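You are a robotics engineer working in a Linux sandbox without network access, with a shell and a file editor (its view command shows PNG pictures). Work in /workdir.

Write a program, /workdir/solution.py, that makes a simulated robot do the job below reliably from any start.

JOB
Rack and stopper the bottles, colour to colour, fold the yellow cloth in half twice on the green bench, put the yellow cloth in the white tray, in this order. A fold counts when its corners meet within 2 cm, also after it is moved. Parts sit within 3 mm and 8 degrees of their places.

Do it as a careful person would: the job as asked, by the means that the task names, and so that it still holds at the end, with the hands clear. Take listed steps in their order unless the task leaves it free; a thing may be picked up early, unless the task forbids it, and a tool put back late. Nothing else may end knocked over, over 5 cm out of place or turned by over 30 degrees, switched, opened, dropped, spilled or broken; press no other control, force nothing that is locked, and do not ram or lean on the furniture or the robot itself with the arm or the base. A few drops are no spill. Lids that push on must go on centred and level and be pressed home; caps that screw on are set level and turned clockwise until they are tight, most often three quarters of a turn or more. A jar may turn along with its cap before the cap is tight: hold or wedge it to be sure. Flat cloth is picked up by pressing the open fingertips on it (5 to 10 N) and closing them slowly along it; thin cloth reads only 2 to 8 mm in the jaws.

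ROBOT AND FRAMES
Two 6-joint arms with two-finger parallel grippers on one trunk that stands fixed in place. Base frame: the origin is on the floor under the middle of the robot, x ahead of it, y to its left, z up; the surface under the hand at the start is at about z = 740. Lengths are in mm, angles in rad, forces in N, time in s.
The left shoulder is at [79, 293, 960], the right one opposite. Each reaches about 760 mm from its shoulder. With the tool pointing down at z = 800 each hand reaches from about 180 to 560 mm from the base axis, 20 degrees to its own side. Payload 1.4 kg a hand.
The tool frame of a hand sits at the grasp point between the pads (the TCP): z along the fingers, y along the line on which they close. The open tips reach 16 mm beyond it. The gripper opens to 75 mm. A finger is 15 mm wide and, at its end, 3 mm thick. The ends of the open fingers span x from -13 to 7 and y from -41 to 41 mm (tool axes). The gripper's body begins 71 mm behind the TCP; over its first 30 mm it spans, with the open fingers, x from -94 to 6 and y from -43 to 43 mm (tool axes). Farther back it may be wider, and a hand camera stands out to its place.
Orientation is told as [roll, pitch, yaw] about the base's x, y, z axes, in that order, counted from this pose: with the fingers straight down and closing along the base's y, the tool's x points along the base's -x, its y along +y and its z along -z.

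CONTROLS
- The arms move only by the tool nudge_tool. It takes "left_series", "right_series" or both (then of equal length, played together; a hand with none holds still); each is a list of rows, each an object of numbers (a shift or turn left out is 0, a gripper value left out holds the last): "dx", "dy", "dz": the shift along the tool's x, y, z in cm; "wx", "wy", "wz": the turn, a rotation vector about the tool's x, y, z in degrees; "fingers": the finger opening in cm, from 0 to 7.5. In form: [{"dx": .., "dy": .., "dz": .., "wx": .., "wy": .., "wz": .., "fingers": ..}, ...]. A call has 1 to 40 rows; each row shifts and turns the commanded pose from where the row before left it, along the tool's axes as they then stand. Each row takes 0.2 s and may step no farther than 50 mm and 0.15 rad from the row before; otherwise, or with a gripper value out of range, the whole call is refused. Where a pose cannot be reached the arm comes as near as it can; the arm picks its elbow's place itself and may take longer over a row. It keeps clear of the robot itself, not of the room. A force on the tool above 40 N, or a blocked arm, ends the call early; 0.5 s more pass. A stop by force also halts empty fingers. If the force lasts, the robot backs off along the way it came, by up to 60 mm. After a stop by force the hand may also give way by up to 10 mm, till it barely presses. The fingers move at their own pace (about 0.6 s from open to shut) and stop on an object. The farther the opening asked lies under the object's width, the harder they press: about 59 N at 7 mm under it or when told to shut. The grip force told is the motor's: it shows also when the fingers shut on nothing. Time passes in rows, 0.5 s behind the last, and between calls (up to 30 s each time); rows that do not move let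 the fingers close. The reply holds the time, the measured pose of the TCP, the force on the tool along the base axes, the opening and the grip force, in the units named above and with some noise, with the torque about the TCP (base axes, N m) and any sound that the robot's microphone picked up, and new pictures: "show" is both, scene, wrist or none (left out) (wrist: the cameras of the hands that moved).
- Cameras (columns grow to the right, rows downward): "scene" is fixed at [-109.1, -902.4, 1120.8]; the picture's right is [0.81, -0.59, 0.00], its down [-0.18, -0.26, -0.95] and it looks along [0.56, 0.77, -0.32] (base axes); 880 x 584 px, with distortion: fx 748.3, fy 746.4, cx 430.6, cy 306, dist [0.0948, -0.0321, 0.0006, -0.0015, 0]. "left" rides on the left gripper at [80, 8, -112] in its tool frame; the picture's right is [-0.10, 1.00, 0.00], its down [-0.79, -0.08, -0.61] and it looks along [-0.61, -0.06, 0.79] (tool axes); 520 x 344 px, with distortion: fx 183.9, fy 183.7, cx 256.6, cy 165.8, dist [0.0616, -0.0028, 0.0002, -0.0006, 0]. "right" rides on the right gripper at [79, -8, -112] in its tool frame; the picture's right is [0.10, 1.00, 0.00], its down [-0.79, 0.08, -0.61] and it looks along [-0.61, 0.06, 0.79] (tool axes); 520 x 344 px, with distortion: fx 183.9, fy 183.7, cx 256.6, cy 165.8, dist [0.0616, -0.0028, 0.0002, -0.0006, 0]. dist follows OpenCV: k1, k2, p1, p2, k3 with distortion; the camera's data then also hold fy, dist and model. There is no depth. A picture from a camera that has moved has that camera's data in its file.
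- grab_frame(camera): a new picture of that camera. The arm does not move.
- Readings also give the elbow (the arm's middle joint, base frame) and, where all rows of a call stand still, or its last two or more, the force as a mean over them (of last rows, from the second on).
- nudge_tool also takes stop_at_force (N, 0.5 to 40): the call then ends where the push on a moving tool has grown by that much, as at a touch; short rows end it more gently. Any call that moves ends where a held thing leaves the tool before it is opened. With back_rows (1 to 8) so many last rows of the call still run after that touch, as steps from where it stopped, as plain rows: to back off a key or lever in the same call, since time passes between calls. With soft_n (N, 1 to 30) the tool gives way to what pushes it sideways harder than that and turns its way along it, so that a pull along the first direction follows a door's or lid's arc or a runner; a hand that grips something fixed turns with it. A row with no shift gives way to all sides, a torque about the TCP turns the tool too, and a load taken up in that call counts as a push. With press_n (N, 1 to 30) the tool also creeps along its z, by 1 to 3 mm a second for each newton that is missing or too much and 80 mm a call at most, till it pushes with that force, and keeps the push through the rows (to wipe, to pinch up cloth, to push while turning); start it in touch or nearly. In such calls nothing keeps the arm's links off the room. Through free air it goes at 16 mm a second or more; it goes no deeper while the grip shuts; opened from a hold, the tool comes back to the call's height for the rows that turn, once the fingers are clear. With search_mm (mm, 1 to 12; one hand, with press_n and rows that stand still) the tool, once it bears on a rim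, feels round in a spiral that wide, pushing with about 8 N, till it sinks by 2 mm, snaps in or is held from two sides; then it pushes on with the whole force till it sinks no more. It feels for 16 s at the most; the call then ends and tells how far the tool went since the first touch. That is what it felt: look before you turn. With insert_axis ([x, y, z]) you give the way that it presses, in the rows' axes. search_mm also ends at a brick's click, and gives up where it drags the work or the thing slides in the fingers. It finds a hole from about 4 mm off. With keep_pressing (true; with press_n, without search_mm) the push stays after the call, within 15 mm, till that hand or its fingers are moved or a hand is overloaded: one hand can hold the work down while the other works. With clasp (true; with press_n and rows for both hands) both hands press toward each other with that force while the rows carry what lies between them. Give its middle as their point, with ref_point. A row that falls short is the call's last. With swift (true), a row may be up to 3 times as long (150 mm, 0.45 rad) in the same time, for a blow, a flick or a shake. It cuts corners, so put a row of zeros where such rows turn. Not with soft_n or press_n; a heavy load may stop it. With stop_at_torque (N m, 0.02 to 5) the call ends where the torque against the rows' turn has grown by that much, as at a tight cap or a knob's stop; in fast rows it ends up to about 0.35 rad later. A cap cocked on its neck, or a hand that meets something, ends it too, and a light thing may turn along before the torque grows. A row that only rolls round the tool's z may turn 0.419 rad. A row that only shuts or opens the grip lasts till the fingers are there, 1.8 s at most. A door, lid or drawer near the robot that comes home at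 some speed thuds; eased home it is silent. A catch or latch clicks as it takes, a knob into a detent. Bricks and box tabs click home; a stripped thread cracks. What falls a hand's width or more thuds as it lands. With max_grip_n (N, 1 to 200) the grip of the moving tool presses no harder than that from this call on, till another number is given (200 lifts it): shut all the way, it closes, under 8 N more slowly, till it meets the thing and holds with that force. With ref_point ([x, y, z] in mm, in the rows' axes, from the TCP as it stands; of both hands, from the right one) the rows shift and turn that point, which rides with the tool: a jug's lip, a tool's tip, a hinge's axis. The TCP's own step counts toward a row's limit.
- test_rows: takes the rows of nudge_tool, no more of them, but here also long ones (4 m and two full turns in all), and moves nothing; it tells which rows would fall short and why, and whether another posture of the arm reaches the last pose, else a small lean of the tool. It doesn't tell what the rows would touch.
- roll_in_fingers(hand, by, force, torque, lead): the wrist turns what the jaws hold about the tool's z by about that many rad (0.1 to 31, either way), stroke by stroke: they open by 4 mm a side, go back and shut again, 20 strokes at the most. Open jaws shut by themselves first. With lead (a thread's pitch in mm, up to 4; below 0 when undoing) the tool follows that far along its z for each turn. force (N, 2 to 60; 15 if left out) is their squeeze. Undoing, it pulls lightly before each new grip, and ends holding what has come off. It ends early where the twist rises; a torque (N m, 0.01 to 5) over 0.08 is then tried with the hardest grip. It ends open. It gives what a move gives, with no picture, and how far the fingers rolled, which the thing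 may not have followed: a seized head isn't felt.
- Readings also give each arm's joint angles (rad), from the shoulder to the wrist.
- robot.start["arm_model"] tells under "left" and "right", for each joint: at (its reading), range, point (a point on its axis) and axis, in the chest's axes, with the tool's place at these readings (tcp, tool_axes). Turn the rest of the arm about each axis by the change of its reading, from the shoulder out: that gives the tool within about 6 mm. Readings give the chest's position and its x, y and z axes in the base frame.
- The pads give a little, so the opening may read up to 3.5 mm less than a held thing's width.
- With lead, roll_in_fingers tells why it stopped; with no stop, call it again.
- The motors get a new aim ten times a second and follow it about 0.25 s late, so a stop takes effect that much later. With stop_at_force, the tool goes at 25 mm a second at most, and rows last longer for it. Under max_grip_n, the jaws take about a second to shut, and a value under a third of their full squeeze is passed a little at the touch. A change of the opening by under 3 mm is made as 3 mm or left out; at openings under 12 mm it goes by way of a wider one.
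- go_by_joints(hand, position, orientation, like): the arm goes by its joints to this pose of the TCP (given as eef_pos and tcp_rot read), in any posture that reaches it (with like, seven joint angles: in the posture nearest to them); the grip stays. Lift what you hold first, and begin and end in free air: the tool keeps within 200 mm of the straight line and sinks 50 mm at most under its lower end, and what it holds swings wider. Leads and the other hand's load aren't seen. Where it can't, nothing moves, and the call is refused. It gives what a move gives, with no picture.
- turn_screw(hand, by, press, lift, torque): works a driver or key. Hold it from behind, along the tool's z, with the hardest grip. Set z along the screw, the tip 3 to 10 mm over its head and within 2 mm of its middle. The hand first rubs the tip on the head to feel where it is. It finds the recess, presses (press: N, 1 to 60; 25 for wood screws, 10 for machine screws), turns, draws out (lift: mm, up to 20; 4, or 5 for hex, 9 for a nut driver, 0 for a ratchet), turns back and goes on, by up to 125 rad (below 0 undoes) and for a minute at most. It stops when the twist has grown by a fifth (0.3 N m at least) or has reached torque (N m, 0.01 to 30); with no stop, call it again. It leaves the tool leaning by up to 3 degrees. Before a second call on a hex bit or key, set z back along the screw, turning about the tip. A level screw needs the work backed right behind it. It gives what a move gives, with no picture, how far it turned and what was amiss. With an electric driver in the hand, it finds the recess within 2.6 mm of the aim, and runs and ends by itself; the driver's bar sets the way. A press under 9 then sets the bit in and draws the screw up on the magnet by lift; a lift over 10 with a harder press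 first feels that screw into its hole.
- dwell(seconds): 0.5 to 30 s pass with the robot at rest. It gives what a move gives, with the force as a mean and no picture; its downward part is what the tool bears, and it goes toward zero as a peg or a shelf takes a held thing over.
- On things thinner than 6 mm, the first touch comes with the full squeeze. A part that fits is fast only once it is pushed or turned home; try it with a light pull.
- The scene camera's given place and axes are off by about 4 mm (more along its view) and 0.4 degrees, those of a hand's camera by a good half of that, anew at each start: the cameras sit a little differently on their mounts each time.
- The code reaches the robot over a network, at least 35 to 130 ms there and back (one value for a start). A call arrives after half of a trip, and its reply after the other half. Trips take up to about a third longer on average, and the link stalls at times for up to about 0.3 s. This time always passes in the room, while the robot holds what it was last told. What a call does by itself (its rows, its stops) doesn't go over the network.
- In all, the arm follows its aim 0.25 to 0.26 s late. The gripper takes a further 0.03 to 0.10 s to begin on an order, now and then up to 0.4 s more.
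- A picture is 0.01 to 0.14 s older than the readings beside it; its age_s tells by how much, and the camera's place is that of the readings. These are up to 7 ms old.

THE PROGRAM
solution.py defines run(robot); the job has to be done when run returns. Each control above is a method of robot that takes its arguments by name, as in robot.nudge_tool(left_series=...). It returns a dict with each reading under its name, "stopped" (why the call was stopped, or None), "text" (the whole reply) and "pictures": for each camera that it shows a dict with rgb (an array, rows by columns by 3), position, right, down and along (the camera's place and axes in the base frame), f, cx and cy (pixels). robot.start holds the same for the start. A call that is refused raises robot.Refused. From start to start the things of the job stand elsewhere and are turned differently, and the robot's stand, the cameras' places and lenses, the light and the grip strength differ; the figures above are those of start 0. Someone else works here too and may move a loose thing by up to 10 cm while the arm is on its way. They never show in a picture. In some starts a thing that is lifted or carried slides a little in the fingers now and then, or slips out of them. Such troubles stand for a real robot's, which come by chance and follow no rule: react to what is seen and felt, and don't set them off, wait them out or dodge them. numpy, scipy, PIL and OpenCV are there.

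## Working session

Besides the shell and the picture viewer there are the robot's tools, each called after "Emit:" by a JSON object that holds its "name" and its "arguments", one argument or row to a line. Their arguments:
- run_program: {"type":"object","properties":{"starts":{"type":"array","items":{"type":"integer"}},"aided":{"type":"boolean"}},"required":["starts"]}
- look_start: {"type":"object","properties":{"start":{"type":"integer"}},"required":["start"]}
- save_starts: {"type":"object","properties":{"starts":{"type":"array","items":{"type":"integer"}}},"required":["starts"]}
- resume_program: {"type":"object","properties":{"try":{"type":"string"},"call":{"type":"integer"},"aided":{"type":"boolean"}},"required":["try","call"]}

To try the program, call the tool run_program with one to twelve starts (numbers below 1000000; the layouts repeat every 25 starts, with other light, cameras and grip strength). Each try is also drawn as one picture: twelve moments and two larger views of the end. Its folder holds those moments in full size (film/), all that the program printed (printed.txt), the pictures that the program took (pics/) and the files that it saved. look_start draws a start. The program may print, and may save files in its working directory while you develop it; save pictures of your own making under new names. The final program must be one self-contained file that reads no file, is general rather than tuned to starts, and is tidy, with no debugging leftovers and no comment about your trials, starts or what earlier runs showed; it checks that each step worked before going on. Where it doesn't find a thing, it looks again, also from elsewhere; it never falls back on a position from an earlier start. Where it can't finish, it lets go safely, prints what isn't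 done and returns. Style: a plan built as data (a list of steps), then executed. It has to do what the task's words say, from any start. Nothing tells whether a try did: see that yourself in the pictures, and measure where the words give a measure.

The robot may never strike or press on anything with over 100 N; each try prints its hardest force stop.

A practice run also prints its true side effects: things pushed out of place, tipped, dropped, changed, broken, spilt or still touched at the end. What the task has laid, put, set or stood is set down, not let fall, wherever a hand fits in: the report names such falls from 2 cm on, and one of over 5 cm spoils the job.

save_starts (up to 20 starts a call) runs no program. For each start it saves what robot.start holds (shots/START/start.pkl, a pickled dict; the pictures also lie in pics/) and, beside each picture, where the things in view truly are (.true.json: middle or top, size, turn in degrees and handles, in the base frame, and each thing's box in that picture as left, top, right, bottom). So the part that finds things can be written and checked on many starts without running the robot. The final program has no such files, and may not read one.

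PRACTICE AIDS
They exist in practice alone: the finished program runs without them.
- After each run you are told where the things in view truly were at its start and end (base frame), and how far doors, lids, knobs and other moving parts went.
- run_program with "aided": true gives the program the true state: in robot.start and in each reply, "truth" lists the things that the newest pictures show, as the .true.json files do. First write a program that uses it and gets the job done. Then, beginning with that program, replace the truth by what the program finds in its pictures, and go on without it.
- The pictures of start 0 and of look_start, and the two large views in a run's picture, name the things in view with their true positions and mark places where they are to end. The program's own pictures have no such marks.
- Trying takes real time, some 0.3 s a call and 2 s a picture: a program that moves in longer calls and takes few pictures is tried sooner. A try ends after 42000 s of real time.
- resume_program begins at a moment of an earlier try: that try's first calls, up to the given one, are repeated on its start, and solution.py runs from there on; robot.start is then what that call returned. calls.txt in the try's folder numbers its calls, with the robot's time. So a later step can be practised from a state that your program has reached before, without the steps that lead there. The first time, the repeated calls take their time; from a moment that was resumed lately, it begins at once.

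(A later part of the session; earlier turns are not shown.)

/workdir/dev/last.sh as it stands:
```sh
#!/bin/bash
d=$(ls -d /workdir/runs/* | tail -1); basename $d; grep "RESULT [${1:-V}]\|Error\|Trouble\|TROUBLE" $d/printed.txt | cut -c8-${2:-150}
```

Emit:
{"name": "resume_program", "arguments": {
  "try": "121_start104",
  "call": 66,
  "aided": true
}}

```text
start 104: the program ran to its end; ended at 230 s after 23 calls; force stops 0; side effects: none; picture: runs/123_start104/film.png
truly, at the start (base frame, mm): bottle rack middle [440.0, 260.0, 753.0], turned -90.0 degrees; red density bottle middle [624.0, 176.0, 783.0], turned -89.0 degrees; red stopper middle [553.0, 247.0, 765.0], turned -89.0 degrees; blue density bottle middle [622.0, 320.0, 783.0], turned -89.0 degrees; blue stopper middle [554.0, 175.0, 765.0], turned -89.0 degrees; black density bottle middle [623.0, 248.0, 783.0], turned -89.0 degrees; black stopper middle [552.0, 319.0, 765.0], turned -89.0 degrees; yellow cloth middle [514.0, -60.0, 741.0], its own corners [[367.0, -226.0, 741.0], [664.0, -229.0, 742.0], [662.0, 110.0, 741.0], [364.0, 106.0, 746.0]], 100% lying open; green bench top [520.0, -60.0, 740.0], turned -90.0 degrees; cloth tray top [510.0, -390.0, 744.0], turned -90.0 degrees
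truly, at the end (base frame, mm): bottle rack middle [440.0, 260.0, 753.0], turned -90.0 degrees; red density bottle middle [624.0, 176.0, 783.0], turned -89.0 degrees; red stopper middle [553.0, 247.0, 765.0], turned -89.0 degrees; blue density bottle middle [622.0, 320.0, 783.0], turned -89.0 degrees; blue stopper middle [554.0, 175.0, 765.0], turned -89.0 degrees; black density bottle middle [623.0, 248.0, 783.0], turned -89.0 degrees; black stopper middle [552.0, 319.0, 765.0], turned -89.0 degrees; yellow cloth middle [425.0, -119.0, 744.0], its own corners [[520.0, -74.0, 742.0], [521.0, -78.0, 741.0], [526.0, -74.0, 745.0], [523.0, -74.0, 743.0]], 27% lying open; green bench top [520.0, -60.0, 740.0], turned -90.0 degrees; cloth tray top [510.0, -390.0, 744.0], turned -90.0 degrees; white tray middle [510.0, -390.0, 752.0], turned -90.0 degrees; density bottle leaflet middle [788.0, -33.0, 873.0], turned -89.0 degrees; triaxial cell base middle [461.0, -355.0, 469.0], turned -90.0 degrees
```

```bash
cd /workdir/dev; ./last.sh
```

```text
123_start104
VAR [356.  98. 184.] [[95,-7,58],[102,-14,64],[105,-4,72],[97,-8,62]]
VAR [(-30, 155, 188, 25, 13), (40, 70, 160, 25, 13), (35, -45, 118, 25, 13)] [[-8,0,-1],[-3,-4,-2],[2,1,1]] FAR 10
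VAR [357. 100. 186.] [[101,-9,64],[105,-16,67],[110,-6,80],[102,-11,68]]
VAR [(-30, 155, 188, 25, 13), (40, 70, 160, 25, 13), (35, -45, 118, 25, 13)] [[-6,0,-1],[-3,-4,-2],[2,0,1]] FAR 8
VAR [359. 100. 187.] [[101,-9,66],[104,-16,68],[109,-6,81],[102,-10,69]]
VAR [(-30, 155, 188, 25, 13), (40, 70, 160, 25, 13), (35, -45, 118, 25, 13)] [[-4,0,-1],[-3,-4,-2],[2,0,1]] FAR 7
VAR [357.  99. 184.] [[103,-5,63],[105,-13,66],[111,0,78],[104,-5,66]]
VAR [(-30, 155, 188, 25, 13), (40, 70, 160, 25, 13), (35, -45, 118, 25, 13)] [[-3,0,-1],[-2,-4,-2],[2,0,2]] FAR 7
VAR [358. 101. 189.] [[104,-7,68],[105,-14,70],[111,-3,83],[104,-7,71]]
VAR [(-30, 155, 188, 25, 13), (40, 70, 160, 25, 13), (35, -45, 118, 25, 13)] [[-3,1,-1],[-2,-4,-2],[2,1,2]] FAR 8
```

```bash
cd /workdir/dev; cat hooks.py | head -80; sed -n 64,74p ../runs/121_start104/calls.txt | cut -c1-200; echo; sed -n 64,74p ../runs/123_start104/calls.txt | cut -c1-200; grep RESULT ../runs/121_start104/printed.txt | head -8 | cut -c1-200
```

```text
# ---- development only
import pickle, time, copy, sys, traceback, json
np.set_printoptions(suppress=True, linewidth=220, precision=1)
LOG = []; T0 = time.time()
def _caller():
    f = sys._getframe(2); names = []
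    while f and len(names) < 5:
        n = f.f_code.co_name
        if n not in ('send', 'glide', '_send', '<listcomp>', 'run', 'main', '_observe') and not n.startswith('_'): names.append('%s:%d' % (n, f.f_lineno) if names else n)
        if n == 'run': break
        f = f.f_back
    return '<'.join(names[:3])
PAR = globals().get('PAR', {}); TRUE = {}; VERBOSE = [True]
def truth_list(r):
    t = r.get('truth') or []
    if isinstance(t, dict): t = [x for v in t.values() for x in (v if isinstance(v, list) else [v])]
    return [x for x in t if isinstance(x, dict) and 'name' in x]
def true_corners():
    t = TRUE['cloth']; return np.array(t['own_corners'], float)
def spread():
    if 'cloth' not in TRUE: return ''
    C = true_corners(); return 'at %s rel %s FAR %.0f' % (C[3].astype(int), str((C - C[3])[:3].astype(int).tolist()).replace(' ', ''), max(np.linalg.norm(a - b) for a in C for b in C))
def rel(arm, thing=None):
    thing = thing or (arm.load and arm.load.thing)
    if not thing or 'bottle rack' not in TRUE: return ''
    t = TRUE.get(thing.colour + (' density bottle' if thing.kind == 'bottle' else ' stopper'))
    if t is None: return ''
    if thing.kind == 'bottle':
        r = TRUE['bottle rack']; a = np.radians(r['yaw'] + 90); k = ['black', 'blue', 'red'].index(thing.colour) - 1
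        to = np.array(r['centre']) + turn([0, 0, a]) @ [5, 72 * k, 13]
    else: to = np.array(TRUE[thing.colour + ' density bottle']['centre']) + [0, 0, 39]
    return 'TRUE %s tilt %s' % (to - np.r_[t['centre'][:2], t['foot_top_z'][0]], t.get('tilt'))
def snap(cell, *arms):
    cell.send({arm: [{}] for arm in arms}, show='both'); freeze(cell)
_send0 = Cell.send
NCALL = [0]
def _send(self, rows, **o):
    NCALL[0] += 1
    failed = None
    try: _send0(self, rows, **o)
    except Trouble as t: failed = t; print('TROUBLE', str(t)[:150])
    r = self.reply
    s = '#%d %.0fs %s' % (NCALL[0], r['time'], _caller())
    for a in rows:
        z = a.pose[:3, 2]
        s += ' %s%s t%.0f w%.1f F%s' % (a.side[0].upper(), a.pose[:3, 3], np.degrees(np.arccos(-z[2])), a.width, a.force.round())
        if a.load: s += ' foot%s' % held_foot(a)
    if r['stopped']: s += ' STOPPED ' + str(r['stopped'])
    extra = [l for l in r['text'].split('\n') if not l.startswith(('left_', 'right_', 'time', 'chest', 'left joints', 'right joints'))]
    print(s, ' | '.join(extra)[:300])
    for t in truth_list(r):
        old = TRUE.get(t['name']); TRUE[t['name']] = t
        if old and 'centre' in t and t['name'] != 'yellow cloth' and not any(a.load and a.load.thing.name == t['name'].replace('density ', '') for a in self.arms.values()):
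            if np.linalg.norm(np.subtract(t['centre'], old['centre'])) > 2.5: print('   MOVED', t['name'], old['centre'], t['centre'], t.get('yaw'), t.get('tilt'))
    for t in truth_list(r):
        if t['name'] == 'yellow cloth':
            TRUE['cloth'] = t
            key = 'own_corners'
            line_ = '   CLOTH %s %s' % (np.array(t[key]).round().astype(int).tolist(), {k: v for k, v in t.items() if k not in (key, 'name', 'box', 'boxes', 'seen in')} if VERBOSE[0] else '')
            if line_ != TRUE.get('last'): print(line_[:600])
            TRUE['last'] = line_; VERBOSE[0] = False; break
    LOG.append(('send', NCALL[0], {k: v for k, v in r.items() if k != 'pictures'}, {a.side: (a.pose, a.command) for a in self.arms.values()}, r.get('pictures', {}) if o.get('show') == 'both' else {}))
    freeze(self)
    if failed: raise failed
Cell.send = _send
_observe0 = World.observe
def _all(o): return dict(o.things, **{c.name: c for c in o.corners})
def _plain(o):
    return dict(extra=(o.cloth_edge, o.flat_size, o.cloth_rim), state=o.state.copy(), cover=o.cover.copy(), mounted=[a.side for a in o.mounted], last={a.side: v for a, v in o.last.items()},
        things={n: {k: (v.name if isinstance(v, Thing) else copy.deepcopy(v)) for k, v in vars(t).items() if k != 'place'} for n, t in _all(o).items()},
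        arms={s: dict(q=a.q, read=a.read, width=a.width, load=a.load and (a.load.thing.name, a.load.frame.copy(), a.load.cover.copy())) for s, a in o.arms.items()})
def _observe(self, arm, picture, *a, **k):
    LOG.append(('look', NCALL[0], arm.side, picture, _plain(self), a))
    before = arm.pose; v = _observe0(self, arm, picture, *a, **k); g = gap(before, arm.pose)
    print('   seen', ''.join('X' if t.seen else '.' for t in self.things.values()), ' '.join(('%s%s' % ('*' * c.seen, (c.foot - [0, 0, BENCH]).round().astype(int))) if c.known else '-' for c in self.corners) if a and 'corner' in a[0] else '', 'corr', g[:3], np.degrees(g[3:]),
          ('load %s%s %s ax %s' % (arm.load.seen, ' SLID' * arm.load.slid, arm.load.frame[:3, 3], np.degrees((arm.pose @ arm.load.frame)[:2, 2]))) if arm.load else '')
    return v
World.observe = _observe
64 114.8 s nudge_tool
65 117.1 s nudge_tool
66 119.0 s nudge_tool
67 125.2 s nudge_tool
68 126.4 s nudge_tool
69 134.5 s nudge_tool
70 143.2 s nudge_tool
71 144.7 s nudge_tool
72 151.8 s nudge_tool
73 160.7 s nudge_tool
74 161.4 s nudge_tool

64 114.8 s nudge_tool
65 117.1 s nudge_tool
66 119.0 s nudge_tool
67 125.2 s nudge_tool
68 126.4 s nudge_tool
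69 134.5 s nudge_tool
70 143.2 s nudge_tool
71 144.6 s nudge_tool
72 153.3 s nudge_tool
73 155.1 s nudge_tool
74 163.8 s nudge_tool
RESULT shut [2.2, 2.2]
RESULT half [147.2 338.5] 1.1812913958772242 at [424 112 741] rel [[-1,-336,0],[7,-337,3],[2,1,2]] FAR 338
RESULT inset [[35.0, -167.0], [43.0, -168.0], [38.0, 170.0], [36.0, 169.0]]
RESULT stage 25.0 [0.  2.5 1.4] [[8, 19], [8, 20], [8, -18], [9, -17]]
RESULT pinch 2 [[0]] 4.8 10 true [[9, 21], [9, 22], [13, -23], [13, -22]]
RESULT VAR D [102,-12,-121] w4.2 [-55,-35] [[-13,4,0],[-68,-31,0],[3,-2,0]] FAR 77
RESULT VAR Y [30,-62,-113] w4.2 [-61,-28] [[-5,2,-1],[-66,-26,-1],[2,0,2]] FAR 73
RESULT VAR T [61,-38,-124] w4.2 [-61,-30] [[-3,1,-1],[-64,-29,-1],[2,0,2]] FAR 72
```

```bash
cd /workdir/dev; cat m4_motion.py
```

```text
# ---------------------------------------------------------------- moving and looking

class Cell:
    """The robot with its two arms and what it knows of the bench."""

    def __init__(self, robot):
        self.robot = robot
        self.arms = {side: Arm(side, robot.start) for side in SIDES}
        self.left, self.right = self.arms["left"], self.arms["right"]
        self.world = World(self.arms)
        self.reply = robot.start

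    def send(self, rows, **options):
        """Play the rows of each arm to their end."""
        try:
            self.reply = self.robot.nudge_tool(**{arm.side + "_series": series for arm, series in rows.items()},
                                               **options)
        except self.robot.Refused as refusal:
            for arm in rows:
                arm.command = arm.accepted
            raise Trouble(f"a move was refused ({refusal})") from refusal
        for arm in self.arms.values():
            arm.take(self.reply)
        astray = any(np.linalg.norm(gap(arm.read, arm.command)[:3]) > 60 + 3 * arm.push for arm in rows)
        failure = self.reply["stopped"] or (astray or "out of reach" in self.reply["text"]) and "a move fell short"
        for arm in rows:
            if failure:
                arm.command, arm.lead, arm.adrift = arm.read, np.zeros(6), True
                arm.push = arm.push_wanted = 0.0
            arm.accepted = arm.command
        if failure:
            raise Trouble(failure)

    def glide(self, paths, fingers=None, free=True, **options):
        """Lead the tools along paths of equal length, one pose to a row."""
        plans = {arm: arm.plan(path) for arm, path in paths.items()}
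        starts = {arm: arm.q for arm in paths}
        count = len(next(iter(paths.values())))
        for first in range(0, count, 40):
            rows = {}
            for arm, (postures, leads) in plans.items():
                rows[arm] = arm.rows_to(postures[first:first + 40], leads[first:first + 40])
                arm.lead = leads[first + len(rows[arm]) - 1]
                if fingers is not None:
                    rows[arm][0]["fingers"] = fingers / 10
            self.send(rows, **options)
        for arm, (postures, _) in plans.items():
            if free:
                arm.learn(postures[-1] - (postures[-4] if count > 3 else starts[arm]))

    def move_both(self, goals, step=30.0, rows=None, **options):
        rows = rows or max(len(line(arm.pose, goal, step)) for arm, goal in goals.items())
        self.glide({arm: line(arm.pose, goal, rows=rows) for arm, goal in goals.items()}, **options)

    def park(self, *arms):
        """Lift these hands and take them to their own sides, out of the way."""
        for arm in arms:
            self.rise(arm, BENCH + 170)
        self.move_both({arm: pose([arm.base[0] + 250, 1.05 * arm.base[1], BENCH + 200], aim(15, 0)) for arm in arms},
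                       step=40, fingers=75)

    def move(self, arm, *goals, step=30.0, **options):
        path = [arm.pose]
        for goal in goals:
            path += line(path[-1], goal, step)
        self.glide({arm: path[1:]}, **options)

    def land(self, arm, goal, lift=18.0):
        """Come down on a pose by the same way every time, so that the joints trail alike."""
        aside = 5 * np.cross(UP, unit((goal[:3, 3] - arm.base) * [1, 1, 0]))
        self.move(arm, shifted(goal, UP * lift + aside), shifted(goal, UP * lift * 0.6), goal, step=9, free=False)
        self.steady(arm)

    def steady(self, arm):
        """Take the strain off the joints, so that they do not creep on."""
        arm.lead = arm.lag.mean(0)
        self.send({arm: arm.rows_to([arm.q], [arm.lead])})

    def grip(self, arms, opening, rows=2, **options):
        self.send({arm: [{"fingers": opening / 10}] + [{}] * rows for arm in arms}, **options)

    def look(self, arm, kinds=("ring", "bottle", "stopper")):
        return self.look_both([arm], kinds)[0]

    def look_both(self, arms, kinds):
        self.send({arm: [{}] for arm in arms}, show="wrist")
        return [self.world.observe(arm, self.reply["pictures"][arm.side], kinds) for arm in arms]

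    def push(self, arms, force):
        """Press down with this force from where the tools are."""
        for arm in arms:
            arm.push_wanted = force
        count = 3 + int(max(abs(force - arm.push) for arm in arms) / 4)
        self.send({arm: arm.rows_to([arm.q] * count, [arm.lead] * count) for arm in arms})

    def trace(self, stations, step=10.0, **options):
        """Lead the tools at an even pace through stations, each a pose for every arm."""
        paths = {arm: [arm.pose] for arm in stations[0]}
        for station in stations:
            ways = {arm: gap(paths[arm][-1], goal) for arm, goal in station.items()}
            length = max(max(np.linalg.norm(way[:3]), 200 * np.linalg.norm(way[3:])) for way in ways.values())
            shares = np.linspace(0, 1, max(2, int(np.ceil(length / step))) + 1)[1:]
            for arm, way in ways.items():
                paths[arm] += [shifted(paths[arm][-1], share * way[:3], share * way[3:]) for share in shares]
        self.glide({arm: path[1:] for arm, path in paths.items()}, **options)

    def rise(self, arm, height, **options):
        """Go up to this height of the tool, if it is lower; at full reach, draw back on the way."""
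        goal = shifted(arm.pose, UP * (height - arm.pose[2, 3]))
        if arm.pose[2, 3] < height - 3:
            outward = unit((goal[:3, 3] - arm.base) * [1, 1, 0])
            for _ in range(8):
                if arm.room(goal) < 10:
                    goal = shifted(goal, -5 * outward, 0.06 * np.cross(outward, UP))
            self.move(arm, goal, **options)
```

```bash
cd /workdir/dev; grep -n "find_tray\|seen\|white tray" ../runs/121_start111/printed.txt | sed -n 1,60p | cut -c1-210; cat sh.py | head -40
```

```text
6:   seen XXXXXXXXX.  corr [1.3 0.5 1.6] [-0.8  1.2  0. ] 
9:   seen .XXXXXXXX.  corr [ 0.2 -0.2 -0.4] [ 0.2 -0.  -0.6] 
12:   seen XXXXXXXXX.  corr [-1.1 -1.   0.2] [ 0.  -0.2 -0.1] 
17:   seen XXXXXXXXXX *[ 364 -226    2] *[ 662 -232    2] *[660 107   2] - corr [ 0.   0.3 -1.4] [ 0.1 -0.1  0.2] 
20:   seen ..XXXXXXXX *[ 364 -227    2] *[ 663 -234    2] *[661 106   2] *[365 107   2] corr [-0.6 -0.4  0.1] [ 0.  -0.  -0.1] 
22:#14 29s move<find_tray:1355<find_cloth_and_tray:1397 R[ 402.1 -382.5  950.2] t13 w75.0 F[-2.  0. -1.] 
23:#15 30s look_both<look:982<find_tray:1356 R[ 402.1 -382.5  950.3] t13 w75.0 F[-4.  1. -1.] 
24:   seen ...X...... *[ 373 -230    2] [ 671 -233    2] [665 108   2] [369 105   2] corr [0.4 3.5 1. ] [-0.3  3.4  2.1] 
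25:#16 36s move<find_tray:1355<find_cloth_and_tray:1397 R[ 398.4 -258.9  948.7] t12 w75.0 F[ 2. -1.  0.] 
26:#17 37s look_both<look:982<find_tray:1356 R[ 398.3 -258.9  948.7] t12 w75.0 F[3. 1. 1.] 
27:   seen ...XXXXX.. *[ 368 -226    1] [ 667 -231    2] [663 110   2] [367 109   2] corr [ 1.  -4.8 -1.5] [ 0.3  2.1 -0.3] 
28:#18 43s move<find_tray:1355<find_cloth_and_tray:1397 R[ 399.8 -480.5  950. ] t12 w75.0 F[-4.  3. -1.] 
29:#19 44s look_both<look:982<find_tray:1356 R[ 399.8 -480.6  950.1] t12 w75.0 F[-3.  2. -1.] 
30:   seen .......... *[ 369 -226    1] [ 667 -231    2] [663 110   2] [367 109   2] corr [-0.4  0.  -0.2] [-0.   0.   0.2] 
31:#20 51s move<find_tray:1355<find_cloth_and_tray:1397 R[ 397.8 -139.4  951.2] t12 w75.0 F[-3. -1. -0.] 
32:#21 52s look_both<look:982<find_tray:1356 R[ 397.7 -139.1  951.4] t12 w75.0 F[-3. -2. -2.] 
33:   seen .XXXXXXXX. [ 369 -226    2] [ 668 -231    2] [663 111   2] *[366 108   3] corr [1.4 0.3 0.6] [-0.1 -0.  -0.1] 
34:Trying to find the cloth and the tray: cannot find the white tray.
39:   seen .......... [ 369 -226    2] [ 668 -231    2] *[664 111   1] *[366 107   4] corr [ 0.8  0.3 -1.2] [-0.1 -0.1  0.1] 
40:   seen .......X.. *[ 369 -226    2] *[ 667 -229    3] [664 111   1] [365 108   4] corr [ 0.9 -0.7 -2. ] [-0.2 -0.  -0. ] 
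43:   seen .......... [ 368 -226    2] [ 667 -229    3] *[665 112   1] *[365 108   4] corr [-0.2 -1.6 -0. ] [-0.1 -0.1 -0. ] 
44:   seen .......... *[ 368 -226    2] *[ 666 -230    2] [664 111   1] [365 108   4] corr [-0.6  1.5  0.4] [ 0.2 -0.   0.1] 
47:   seen ..X....X.. [ 368 -226    2] [ 666 -230    3] *[666 111   0] *[365 108   4] corr [-0.5  0.8  0.6] [ 0.1 -0.2  0.1] 
48:   seen .......... *[ 367 -226    2] *[ 666 -230    3] [666 111   0] [365 108   4] corr [0.2 0.1 0.1] [ 0.  -0.  -0.1] 
54:   seen .......... [ 367 -226    2] [ 666 -230    3] *[666 111   0] *[364 108   4] corr [ 1.  -0.4  0.1] [-0.  -0.1  0.2] 
55:   seen .......... *[ 368 -226    2] *[ 666 -230    3] [666 111   0] [364 108   4] corr [-0.5 -0.1  1.1] [-0.   0.2 -0.2] 
62:   seen .......... *[ 368 -226    2] *[ 666 -230    2] [666 111   0] [364 108   4] corr [-0.2  0.1  0.3] [-0.  0. -0.] 
89:   seen .......... - - *[431 110   3] *[280 107   5] corr [-0.3  0.3  0.5] [ 0.   0.2 -0.1] 
90:   seen .......... *[ 280 -229    5] *[ 431 -230    3] [431 110   3] [280 107   5] corr [-0.  -0.5 -0.7] [ 0.  -0.1  0.1] 
96:   seen XXXXXXXXX. [ 280 -230    5] *[ 430 -233    5] *[430 110   3] [280 107   5] corr [-1.2 -0.4  1.3] [-0.1 -0.1  0.1] 
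99:   seen XXXXXXXXX. [ 281 -231    5] *[ 429 -234    7] *[431 110   3] [280 107   5] corr [-0.2  0.2  0.7] [-0.1  0.2  0.1] 
102:   seen XXXXXXXXX. [ 281 -231    5] *[ 430 -234    7] *[431 110   3] [280 107   5] corr [-0.5  0.4  0.8] [-0.1 -0.1  0.2] 
105:   seen XXXXXXXXX. *[ 284 -234   12] *[ 430 -235    7] *[431 110   3] [280 107   5] corr [-1.3 -0.4 -0. ] [ 0.2 -0.   0.1] 
108:   seen XXXXXXXXX. [ 284 -234   12] *[ 431 -234    7] *[430 110   3] [280 107   5] corr [ 3.8 -1.2  0.4] [-0.3 -0.  -0.3] 
111:   seen XXXXXXXXX. [ 284 -234   12] *[ 431 -235    8] *[430 110   3] [280 107   5] corr [-0.5  0.6 -0. ] [0.1 0.1 0.1] 
114:   seen XXXXXXXXX. [ 284 -234   13] *[ 431 -235    8] *[431 111   3] *[280 110   9] corr [-1.5 -0.1  0.2] [0.1 0.1 0.1] 
119:   seen .XXXXXXXX. [ 284 -234   13] [ 431 -235    8] *[431 110   3] [280 109   9] corr [ 1.2  1.3 -0.2] [-0.2 -0.   0.1] 
122:   seen .XX.XXXXX. [ 284 -234   12] *[ 431 -235    7] *[431 110   3] [280 109   9] corr [-0.1 -0.7 -0. ] [-0. -0. -0.] 
125:   seen ..X.XXX.X. [ 284 -234   12] *[ 431 -235    7] *[430 110   3] [280 109   9] corr [ 0.1 -0.2 -0.2] [0. 0. 0.] 
130:   seen .......... [ 285 -234   12] [ 431 -235    7] [431 110   3] [280 109   9] corr [-0. -0.  0.] [ 0. -0. -0.] 
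from dbg import *
import argparse
p=argparse.ArgumentParser(); p.add_argument('calls',type=int,nargs='+'); p.add_argument('-r'); p.add_argument('-z',type=float,default=1.25); p.add_argument('-c',type=int,default=2); p.add_argument('-k',type=int,nargs=4)
a=p.parse_args(); show(glob.glob('/workdir/runs/%s*'%a.r)[0] if a.r else lastrun(),a.calls,a.c,a.z,a.k)
```

```bash
cd /workdir/dev; cat m3_world.py
```

```text
# ---------------------------------------------------------------- the world as estimated

class World:
    """A Kalman filter over the arms' errors and the things' places, fed by the hands' pictures."""

    EDGE_NOISE = 0.45

    def __init__(self, arms):
        self.arms = arms
        self.things = {thing.name: thing for thing in
                       [Thing(kind, colour) for kind in ("ring", "bottle", "stopper") for colour in COLOURS]
                       + [Thing("tray", "white")]}
        self.corners = [Thing("corner", name) for name in DIAGONALS]
        landmarks = list(self.things.values()) + self.corners
        self.state = np.concatenate([arm.error for arm in arms.values()] + [thing.place for thing in landmarks])
        self.cover = np.eye(len(self.state))
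        self.slots, start = {}, 0
        for arm in arms.values():
            slot = self.slots[arm] = np.arange(start, start + len(arm.error))
            arm.error = self.state[start:slot[-1] + 1]
            self.cover[slot, slot] = arm.SPREAD ** 2
            start += len(slot)
        for thing in landmarks:
            self.slots[thing] = np.arange(start, start + 4)
            thing.place = self.state[start:start + 4]
            start += 4
        self.last = {arm: arm.read for arm in arms.values()}
        self.mounted = set()
        self.cloth_edge = self.cloth_rim = self.flat_size = None
        self.forget_cloth()

    def __getitem__(self, name):
        return self.things[name]

    def put(self, thing, place, spread, height_spread=0.3):
        """Forget what was known of a thing's place and assume this one."""
        slot = self.slots[thing]
        thing.place[:len(place)] = place
        self.cover[slot, :] = self.cover[:, slot] = 0
        self.cover[slot, slot] = np.square([spread, spread, height_spread, 0.3])
        thing.known = True

    def unseat(self, thing):
        """The thing is not where it was put; it may be anywhere near."""
        if thing.seat is not None:
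            thing.seat.guest, thing.seat = None, None
            self.put(thing, np.r_[thing.foot[:2], BENCH + TRAY_FLOOR], 15, 2.0)

    def age(self, arm):
        """The play in an arm changes as it moves; things may creep a little."""
        way = gap(self.last[arm], arm.read)
        self.last[arm] = arm.read
        kept = 0.99 * np.exp(-(np.linalg.norm(way[:3]) + 200 * np.linalg.norm(way[3:])) / 120)
        slot = self.slots[arm][arm.SLACK]
        self.state[slot] *= kept
        self.cover[slot, :] *= kept
        self.cover[:, slot] *= kept
        self.cover[slot, slot] += (1 - kept ** 2) * arm.SPREAD[arm.SLACK] ** 2
        for thing in list(self.things.values()) + self.corners:
            slot = self.slots[thing][:2]
            self.cover[slot, slot] += (0.1 if thing.seat is None else 0.3) ** 2

    @staticmethod
    def camera(arm, view, error=None):
        mount = (arm.error if error is None else error)[arm.MOUNT]
        return arm.truly(arm.q, error) @ shifted(inverse(arm.read) @ view.given, mount[:3], mount[3:])

    def slopes(self, arm, place_of):
        """How a pose that depends on the arm's errors changes with the state."""
        here, slopes = place_of(arm.error), np.zeros((6, len(self.state)))
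        for k, spread in enumerate(arm.SPREAD):
            error = arm.error.copy()
            error[k] += 0.01 * spread
            slopes[:, self.slots[arm][k]] = gap(here, place_of(error)) / (0.01 * spread)
        return slopes

    @staticmethod
    def pixel_slopes(view, points, normals):
        """How the pixels of these points move along the normals as the points move."""
        pixels = view.project(points)
        return np.column_stack([np.sum((view.project(points + 0.01 * axis) - pixels) * normals, 1) / 0.01
                                for axis in np.eye(3)])

    def linearise(self, view, camera_slopes, thing, local, pixels, normals):
        points = apply(thing.frame, local)
        pull = self.pixel_slopes(view, points, normals)
        slopes = -np.c_[pull, np.cross(points - view.eye, pull)] @ camera_slopes
        slopes[:, self.slots[thing]] += np.c_[pull, np.cross(points - thing.foot, pull)[:, 2]]
        return slopes, np.sum((pixels - view.project(points)) * normals, 1)

    def correct(self, prior, slopes, misses, noise):
        """One Gauss-Newton step from the prior state; returns the covariance that it leaves."""
        slopes, misses = slopes / noise[:, None], misses / noise
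        cover = np.linalg.solve(np.eye(len(prior)) + self.cover @ slopes.T @ slopes, self.cover)
        self.state[:] = prior + cover @ slopes.T @ (misses + slopes @ (self.state - prior))
        return (cover + cover.T) / 2

    def touch(self, arm, point, height, noise=1.0):
        """Take in that this point of the tool rests at a known height."""
        self.age(arm)
        slopes = self.slopes(arm, lambda error: arm.truly(arm.q, error) @ pose(point))[2:3]
        miss = np.array([height - apply(arm.pose, point)[2]])
        self.cover = self.correct(self.state.copy(), slopes, miss, np.array([noise]))

    def outline(self, view, thing, frame=None):
        """The thing's outline in the base frame, without what other things hide."""
        frame = thing.frame if frame is None else frame
        local, inward = thing.outline(apply(inverse(frame), view.eye))
        points = apply(frame, local)
        clear = np.ones(len(points), bool)
        for other in self.things.values():
            if other is not thing and other.known and not other.held and other is not thing.seat:
                clear &= ~other.hides(points, view.eye)
        for arm in self.arms.values():
            if arm.load and arm.load.thing is not thing:
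                clear &= ~arm.load.thing.hides(points, view.eye, arm.pose @ arm.load.frame)
        return points[clear], inward[clear] @ frame[:3, :3].T

    def search_near(self, view, thing, reach):
        """The best place near the one assumed, its score, and what share of the outline is in sight."""
        points, inward = self.outline(view, thing)
        shown = np.sum(view.shows(view.project(points)))
        if shown < (10 if thing.kind == "stopper" else 18):
            return thing.place, 0.0, 0.0
        shifts = grid(reach, max(1.0, reach / 12))
        scores = match(view, thing, points, inward, shifts, 0.8 * shown / len(points))
        best = np.argmax(scores - 0.1 * np.linalg.norm(shifts, axis=1) / reach)
        whole = len(thing.outline(apply(inverse(thing.frame), view.eye))[0])
        return thing.place + np.r_[shifts[best], 0], scores[best], shown / whole

    def search_all(self, view, thing):
        """The best place anywhere on the bench, and its score."""
        rows, columns = np.nonzero((view.shares[thing.colour] > 0.6) & (view.hidden == 0))
        best = (thing.place.copy(), 0.0)
        if len(rows) < 8:
            return best
        spots = view.on_plane(np.c_[columns, rows], thing.place[2] + thing.LEVEL[thing.kind])[:, :2]
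        spots = spots[in_work_area(spots)]
        tray = thing.kind == "tray"
        spots = spots[np.linalg.norm(spots - view.eye[:2], axis=1) < 450]
        if thing.known:
            spots = spots[np.linalg.norm(spots - thing.place[:2], axis=1) < (330 if tray else 160)]
        cells, counts = np.unique(np.round(spots / (70 if tray else 30)), axis=0, return_counts=True)
        shifts = grid(36, 4) if tray else grid(30, 1.5)
        for cell in cells[counts >= (60 if tray else 4)]:
            for angle in np.radians(np.arange(-90, 90, 6)) if tray else [0.0]:
                frame = pose(np.r_[cell * (70 if tray else 30), thing.place[2]], turn(UP * angle))
                local, inward = thing.outline(apply(inverse(frame), view.eye))
                pick = slice(None, None, 1 if thing.kind == "stopper" else 2)
                scores = match(view, thing, apply(frame, local[pick]), inward[pick] @ frame[:3, :3].T, shifts)
                for other in self.things.values():
                    rides = thing.kind == "ring" and other.seat is not None
                    if other is not thing and other.known and not (other.held or rides) and other.colour == thing.colour:
                        apart = other.SOLIDS[other.kind][0][0] + thing.SOLIDS[thing.kind][0][0] + 6
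                        scores[np.linalg.norm((frame[:3, 3] + shifts - other.foot)[:, :2], axis=1) < apart] = 0
                frame = shifted(frame, shifts[scores.argmax()])
                if scores.max() > best[1] and (not tray or filled(view, frame)):
                    best = np.r_[frame[:3, 3], angle], scores.max()
        return best

    def sight(self, view, thing, camera_slopes):
        """Where the picture roughly shows the thing, or None; a thing that was moved is placed anew."""
        if thing.known:
            spot = apply(thing.frame, [[0, 0, thing.LEVEL[thing.kind]]] * 2)
            pull = self.pixel_slopes(view, spot, np.eye(2))
            slopes = self.linearise(view, camera_slopes, thing, spot - thing.foot, np.zeros((2, 2)), np.eye(2))[0]
            slopes = np.linalg.pinv(pull[:, :2], 1e-3) @ slopes
            doubt = np.sqrt(np.linalg.eigvalsh(slopes @ self.cover @ slopes.T)[-1])
            place, score, in_sight = self.search_near(view, thing, np.clip(3 * doubt + 2, 4, 45))
            if score > 0.45:
                return place
            if in_sight < 0.6 or thing.seat is not None:
                return None
        if thing.kind in ("bottle", "stopper") and not self[thing.colour + " ring"].known:
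            return None
        place, score = self.search_all(view, thing)
        if score < 0.62:
            return None
        moved = thing.known and thing.kind in ("bottle", "stopper")
        thing.sightings = 0
        self.put(thing, place, 100, 2.0 if moved else 0.3)
        while thing.guest:
            thing = thing.guest
            self.put(thing, np.r_[place[:2], thing.place[2]], 3)
        return place

    def observe(self, arm, picture, kinds=("ring", "bottle", "stopper")):
        """Take in a picture of this arm's camera and return its view."""
        self.age(arm)
        view = View(picture)
        if arm not in self.mounted and arm.width > 70:
            self.find_mount(arm, view)
        view.camera = self.camera(arm, view)
        view.hide_gripper(arm.pose, arm.width)
        for other in self.arms.values():
            if other is not arm:
                view.hide_gripper(other.pose, other.width, 6)
        camera_slopes = self.slopes(arm, lambda error: self.camera(arm, view, error))
        sighted = {}
        for thing in self.things.values():
            thing.seen = False
            place = self.sight(view, thing, camera_slopes) if thing.kind in kinds and not thing.held else None
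            if place is not None:
                level = np.array([[0, 0, thing.LEVEL[thing.kind]]] * 2)
                sighted[thing] = level, view.project(level + place[:3]), np.eye(2)
        prior, cover = self.state.copy(), self.cover
        for reaches in ((0, 0), (0, 0), (3, 9), (2, 5), (1.5, 3), (1.5, 2)):
            rows = []
            for thing, rough in sighted.items():
                reach = reaches[thing.kind == "tray"]
                marks = self.marks(view, thing, reach) if reach else rough
                thing.seen = marks is not None
                if thing.seen:
                    slopes, misses = self.linearise(view, camera_slopes, thing, *marks)
                    noise = self.EDGE_NOISE * np.hypot(1, 4 * misses / reach) if reach else np.full(2, 1.5)
                    rows.append((slopes, misses, noise * (1.5 if thing.kind == "tray" else 1)))
            if not rows:
                self.state[:], cover = prior, self.cover
                break
            slopes, misses, noise = (np.concatenate(part) for part in zip(*rows))
            cover = self.correct(prior, slopes, misses, noise)
            view.camera = self.camera(arm, view)
        self.cover = cover
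        view.camera = self.camera(arm, view)
        for thing in sighted:
            thing.sightings += thing.seen
        if "corner" in kinds:
            self.find_corners(arm, view, camera_slopes)
        if arm.load:
            self.find_load(arm, view)
        return view

    def forget_cloth(self, heights=(2, 2, 2, 2)):
        """The cloth has been handled: its corners lie elsewhere, about this high over the bench."""
        for corner, height in zip(self.corners, heights):
            corner.known, corner.sightings, corner.place[2] = False, 0, BENCH + height
            corner.rest = height

    @property
    def cloth(self):
        """The x and y of the cloth's corners: near right, far right, far left, near left."""
        return np.array([corner.place[:2] for corner in self.corners])

    @property
    def cloth_known(self):
        return all(corner.known for corner in self.corners)

    def find_corners(self, arm, view, camera_slopes):
        """Take in the corners of the cloth that the picture shows; if it was moved, start anew."""
        rim, own = view.cloth_rim()
        found = {}
        for corner, diagonal in zip(self.corners, DIAGONALS.values()):
            pixel = view.cloth_corner(rim, own, diagonal) if len(rim) else None
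            corner.seen = pixel is not None
            if corner.seen:
                found[corner] = pixel

        def rows(corner):
            slopes, misses = self.linearise(view, camera_slopes, corner, np.zeros((2, 3)), found[corner], np.eye(2))
            blur = (0.4 + 0.15 * corner.rest) * view.focal[0] / np.linalg.norm(corner.foot - view.eye)
            return slopes, misses, np.full(2, np.hypot(0.5, blur))

        for corner in found:
            if corner.known:
                slopes, misses, noise = rows(corner)
                if misses @ np.linalg.solve(slopes @ self.cover @ slopes.T + np.diag(noise ** 2), misses) > 30:
                    self.forget_cloth([each.rest for each in self.corners])
        for corner, pixel in found.items():
            if not corner.known:
                self.put(corner, view.on_plane([pixel], BENCH + corner.rest)[0], 100, 1.5 + 0.4 * corner.rest)
            corner.sightings += 1
        prior, cover = self.state.copy(), self.cover
        for _ in range(3 if found else 0):
            cover = self.correct(prior, *(np.concatenate(part) for part in zip(*map(rows, found))))
            view.camera = self.camera(arm, view)
        self.cover = cover

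    def find_mount(self, arm, view):
        """Tell from the fingertips in its picture how the camera sits on the hand."""
        prior, slot = self.state.copy(), self.slots[arm][arm.MOUNT]
        for reach in (6.0, 4.0, 2.0, 1.5):
            view.camera = inverse(arm.pose) @ self.camera(arm, view)
            points, inward = finger_outline(arm.width, view.eye)
            pixels, normals, good = view.edges("black", points, inward, reach)
            pull = self.pixel_slopes(view, points, normals)
            slopes = np.zeros((len(points), len(prior)))
            slopes[:, slot] = -np.c_[pull, np.cross(points - view.eye, pull)]
            misses = np.sum((pixels - view.project(points)) * normals, 1)
            noise = np.where(good, 0.4, 1e3) * np.sqrt(1 + (misses / (0.4 * reach)) ** 2)
            cover = self.correct(prior, slopes, misses, noise)
        if np.mean(good & (np.abs(misses) < 0.5)) > 0.8:
            self.cover = cover
            self.mounted.add(arm)
        else:
            self.state[:] = prior

    def find_load(self, arm, view):
        """Measure how the held thing sits in the fingers; it may have slid."""
        load, tool = arm.load, arm.pose
        thing, middle = load.thing, UP * load.thing.LEVEL[load.thing.kind]
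        centred, best = load.frame @ pose(middle), None
        shifts = grid(12, 0.75)[:, [0, 2, 1]]
        for swing in np.radians([0, -8, 8, -16, 16, -25, 25]):
            frame = shifted(centred, 0, [0, swing, 0])
            points, inward = self.outline(view, thing, tool @ frame @ pose(-middle))
            if len(points):
                scores = match(view, thing, points, inward, shifts @ tool[:3, :3].T)
                scores -= 0.012 * np.linalg.norm(shifts, axis=1) + 0.4 * abs(swing)
                if best is None or scores.max() > best[0]:
                    best = scores.max(), shifted(frame, shifts[scores.argmax()])
        load.seen = load.slid = False
        if best is None or best[0] < 0.25:
            return
        downward = np.r_[tool[2, :3] * [1, 0, 1], 0, 0, 0]
        loose = np.diag(np.square([1, 0.3, 1, 0.005, 0.08, 0.005])) + 4 ** 2 * np.outer(downward, downward)
        for cover in (load.cover + 1e-4 * loose, load.cover + loose):
            frame = best[1]
            for reach in (2.5, 1.5, 1.5, 1.5):
                marks = self.marks(view, thing, reach, tool @ frame @ pose(-middle))
                if marks is None:
                    break
                points = apply(tool @ frame, marks[0] - middle)
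                pull = self.pixel_slopes(view, points, marks[2]) @ tool[:3, :3]
                slopes = np.c_[pull, np.cross((marks[0] - middle) @ frame[:3, :3].T, pull)]
                misses = np.sum((marks[1] - view.project(points)) * marks[2], 1)
                noise = self.EDGE_NOISE * np.sqrt(1 + (misses / (0.25 * reach)) ** 2)
                weighted = slopes / noise[:, None]
                after = np.linalg.inv(np.linalg.inv(cover) + weighted.T @ weighted)
                change = after @ weighted.T @ ((misses + slopes @ gap(centred, frame)) / noise)
                frame = shifted(centred, change[:3], change[3:])
            load.seen = marks is not None
            if load.seen and (load.slid or change @ np.linalg.solve(cover, change) < 9):
                load.frame, load.cover = frame @ pose(-middle), after + np.diag(np.square([0.15] * 3 + [0.003] * 3))
                return
            load.slid = True

    def marks(self, view, thing, reach, frame=None):
        """The edges found for a thing: points in its frame, pixels and normals; None if too few."""
        frame = thing.frame if frame is None else frame
        points, inward = self.outline(view, thing, frame)
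        shown = view.shows(view.project(points))
        if shown.sum() < 6:
            return None
        pixels, normals, good = view.edges(thing.colour, points[shown], inward[shown], reach)
        if good.sum() < max(6, 0.45 * shown.sum()):
            return None
        return apply(inverse(frame), points[shown][good]), pixels[good], normals[good]
```

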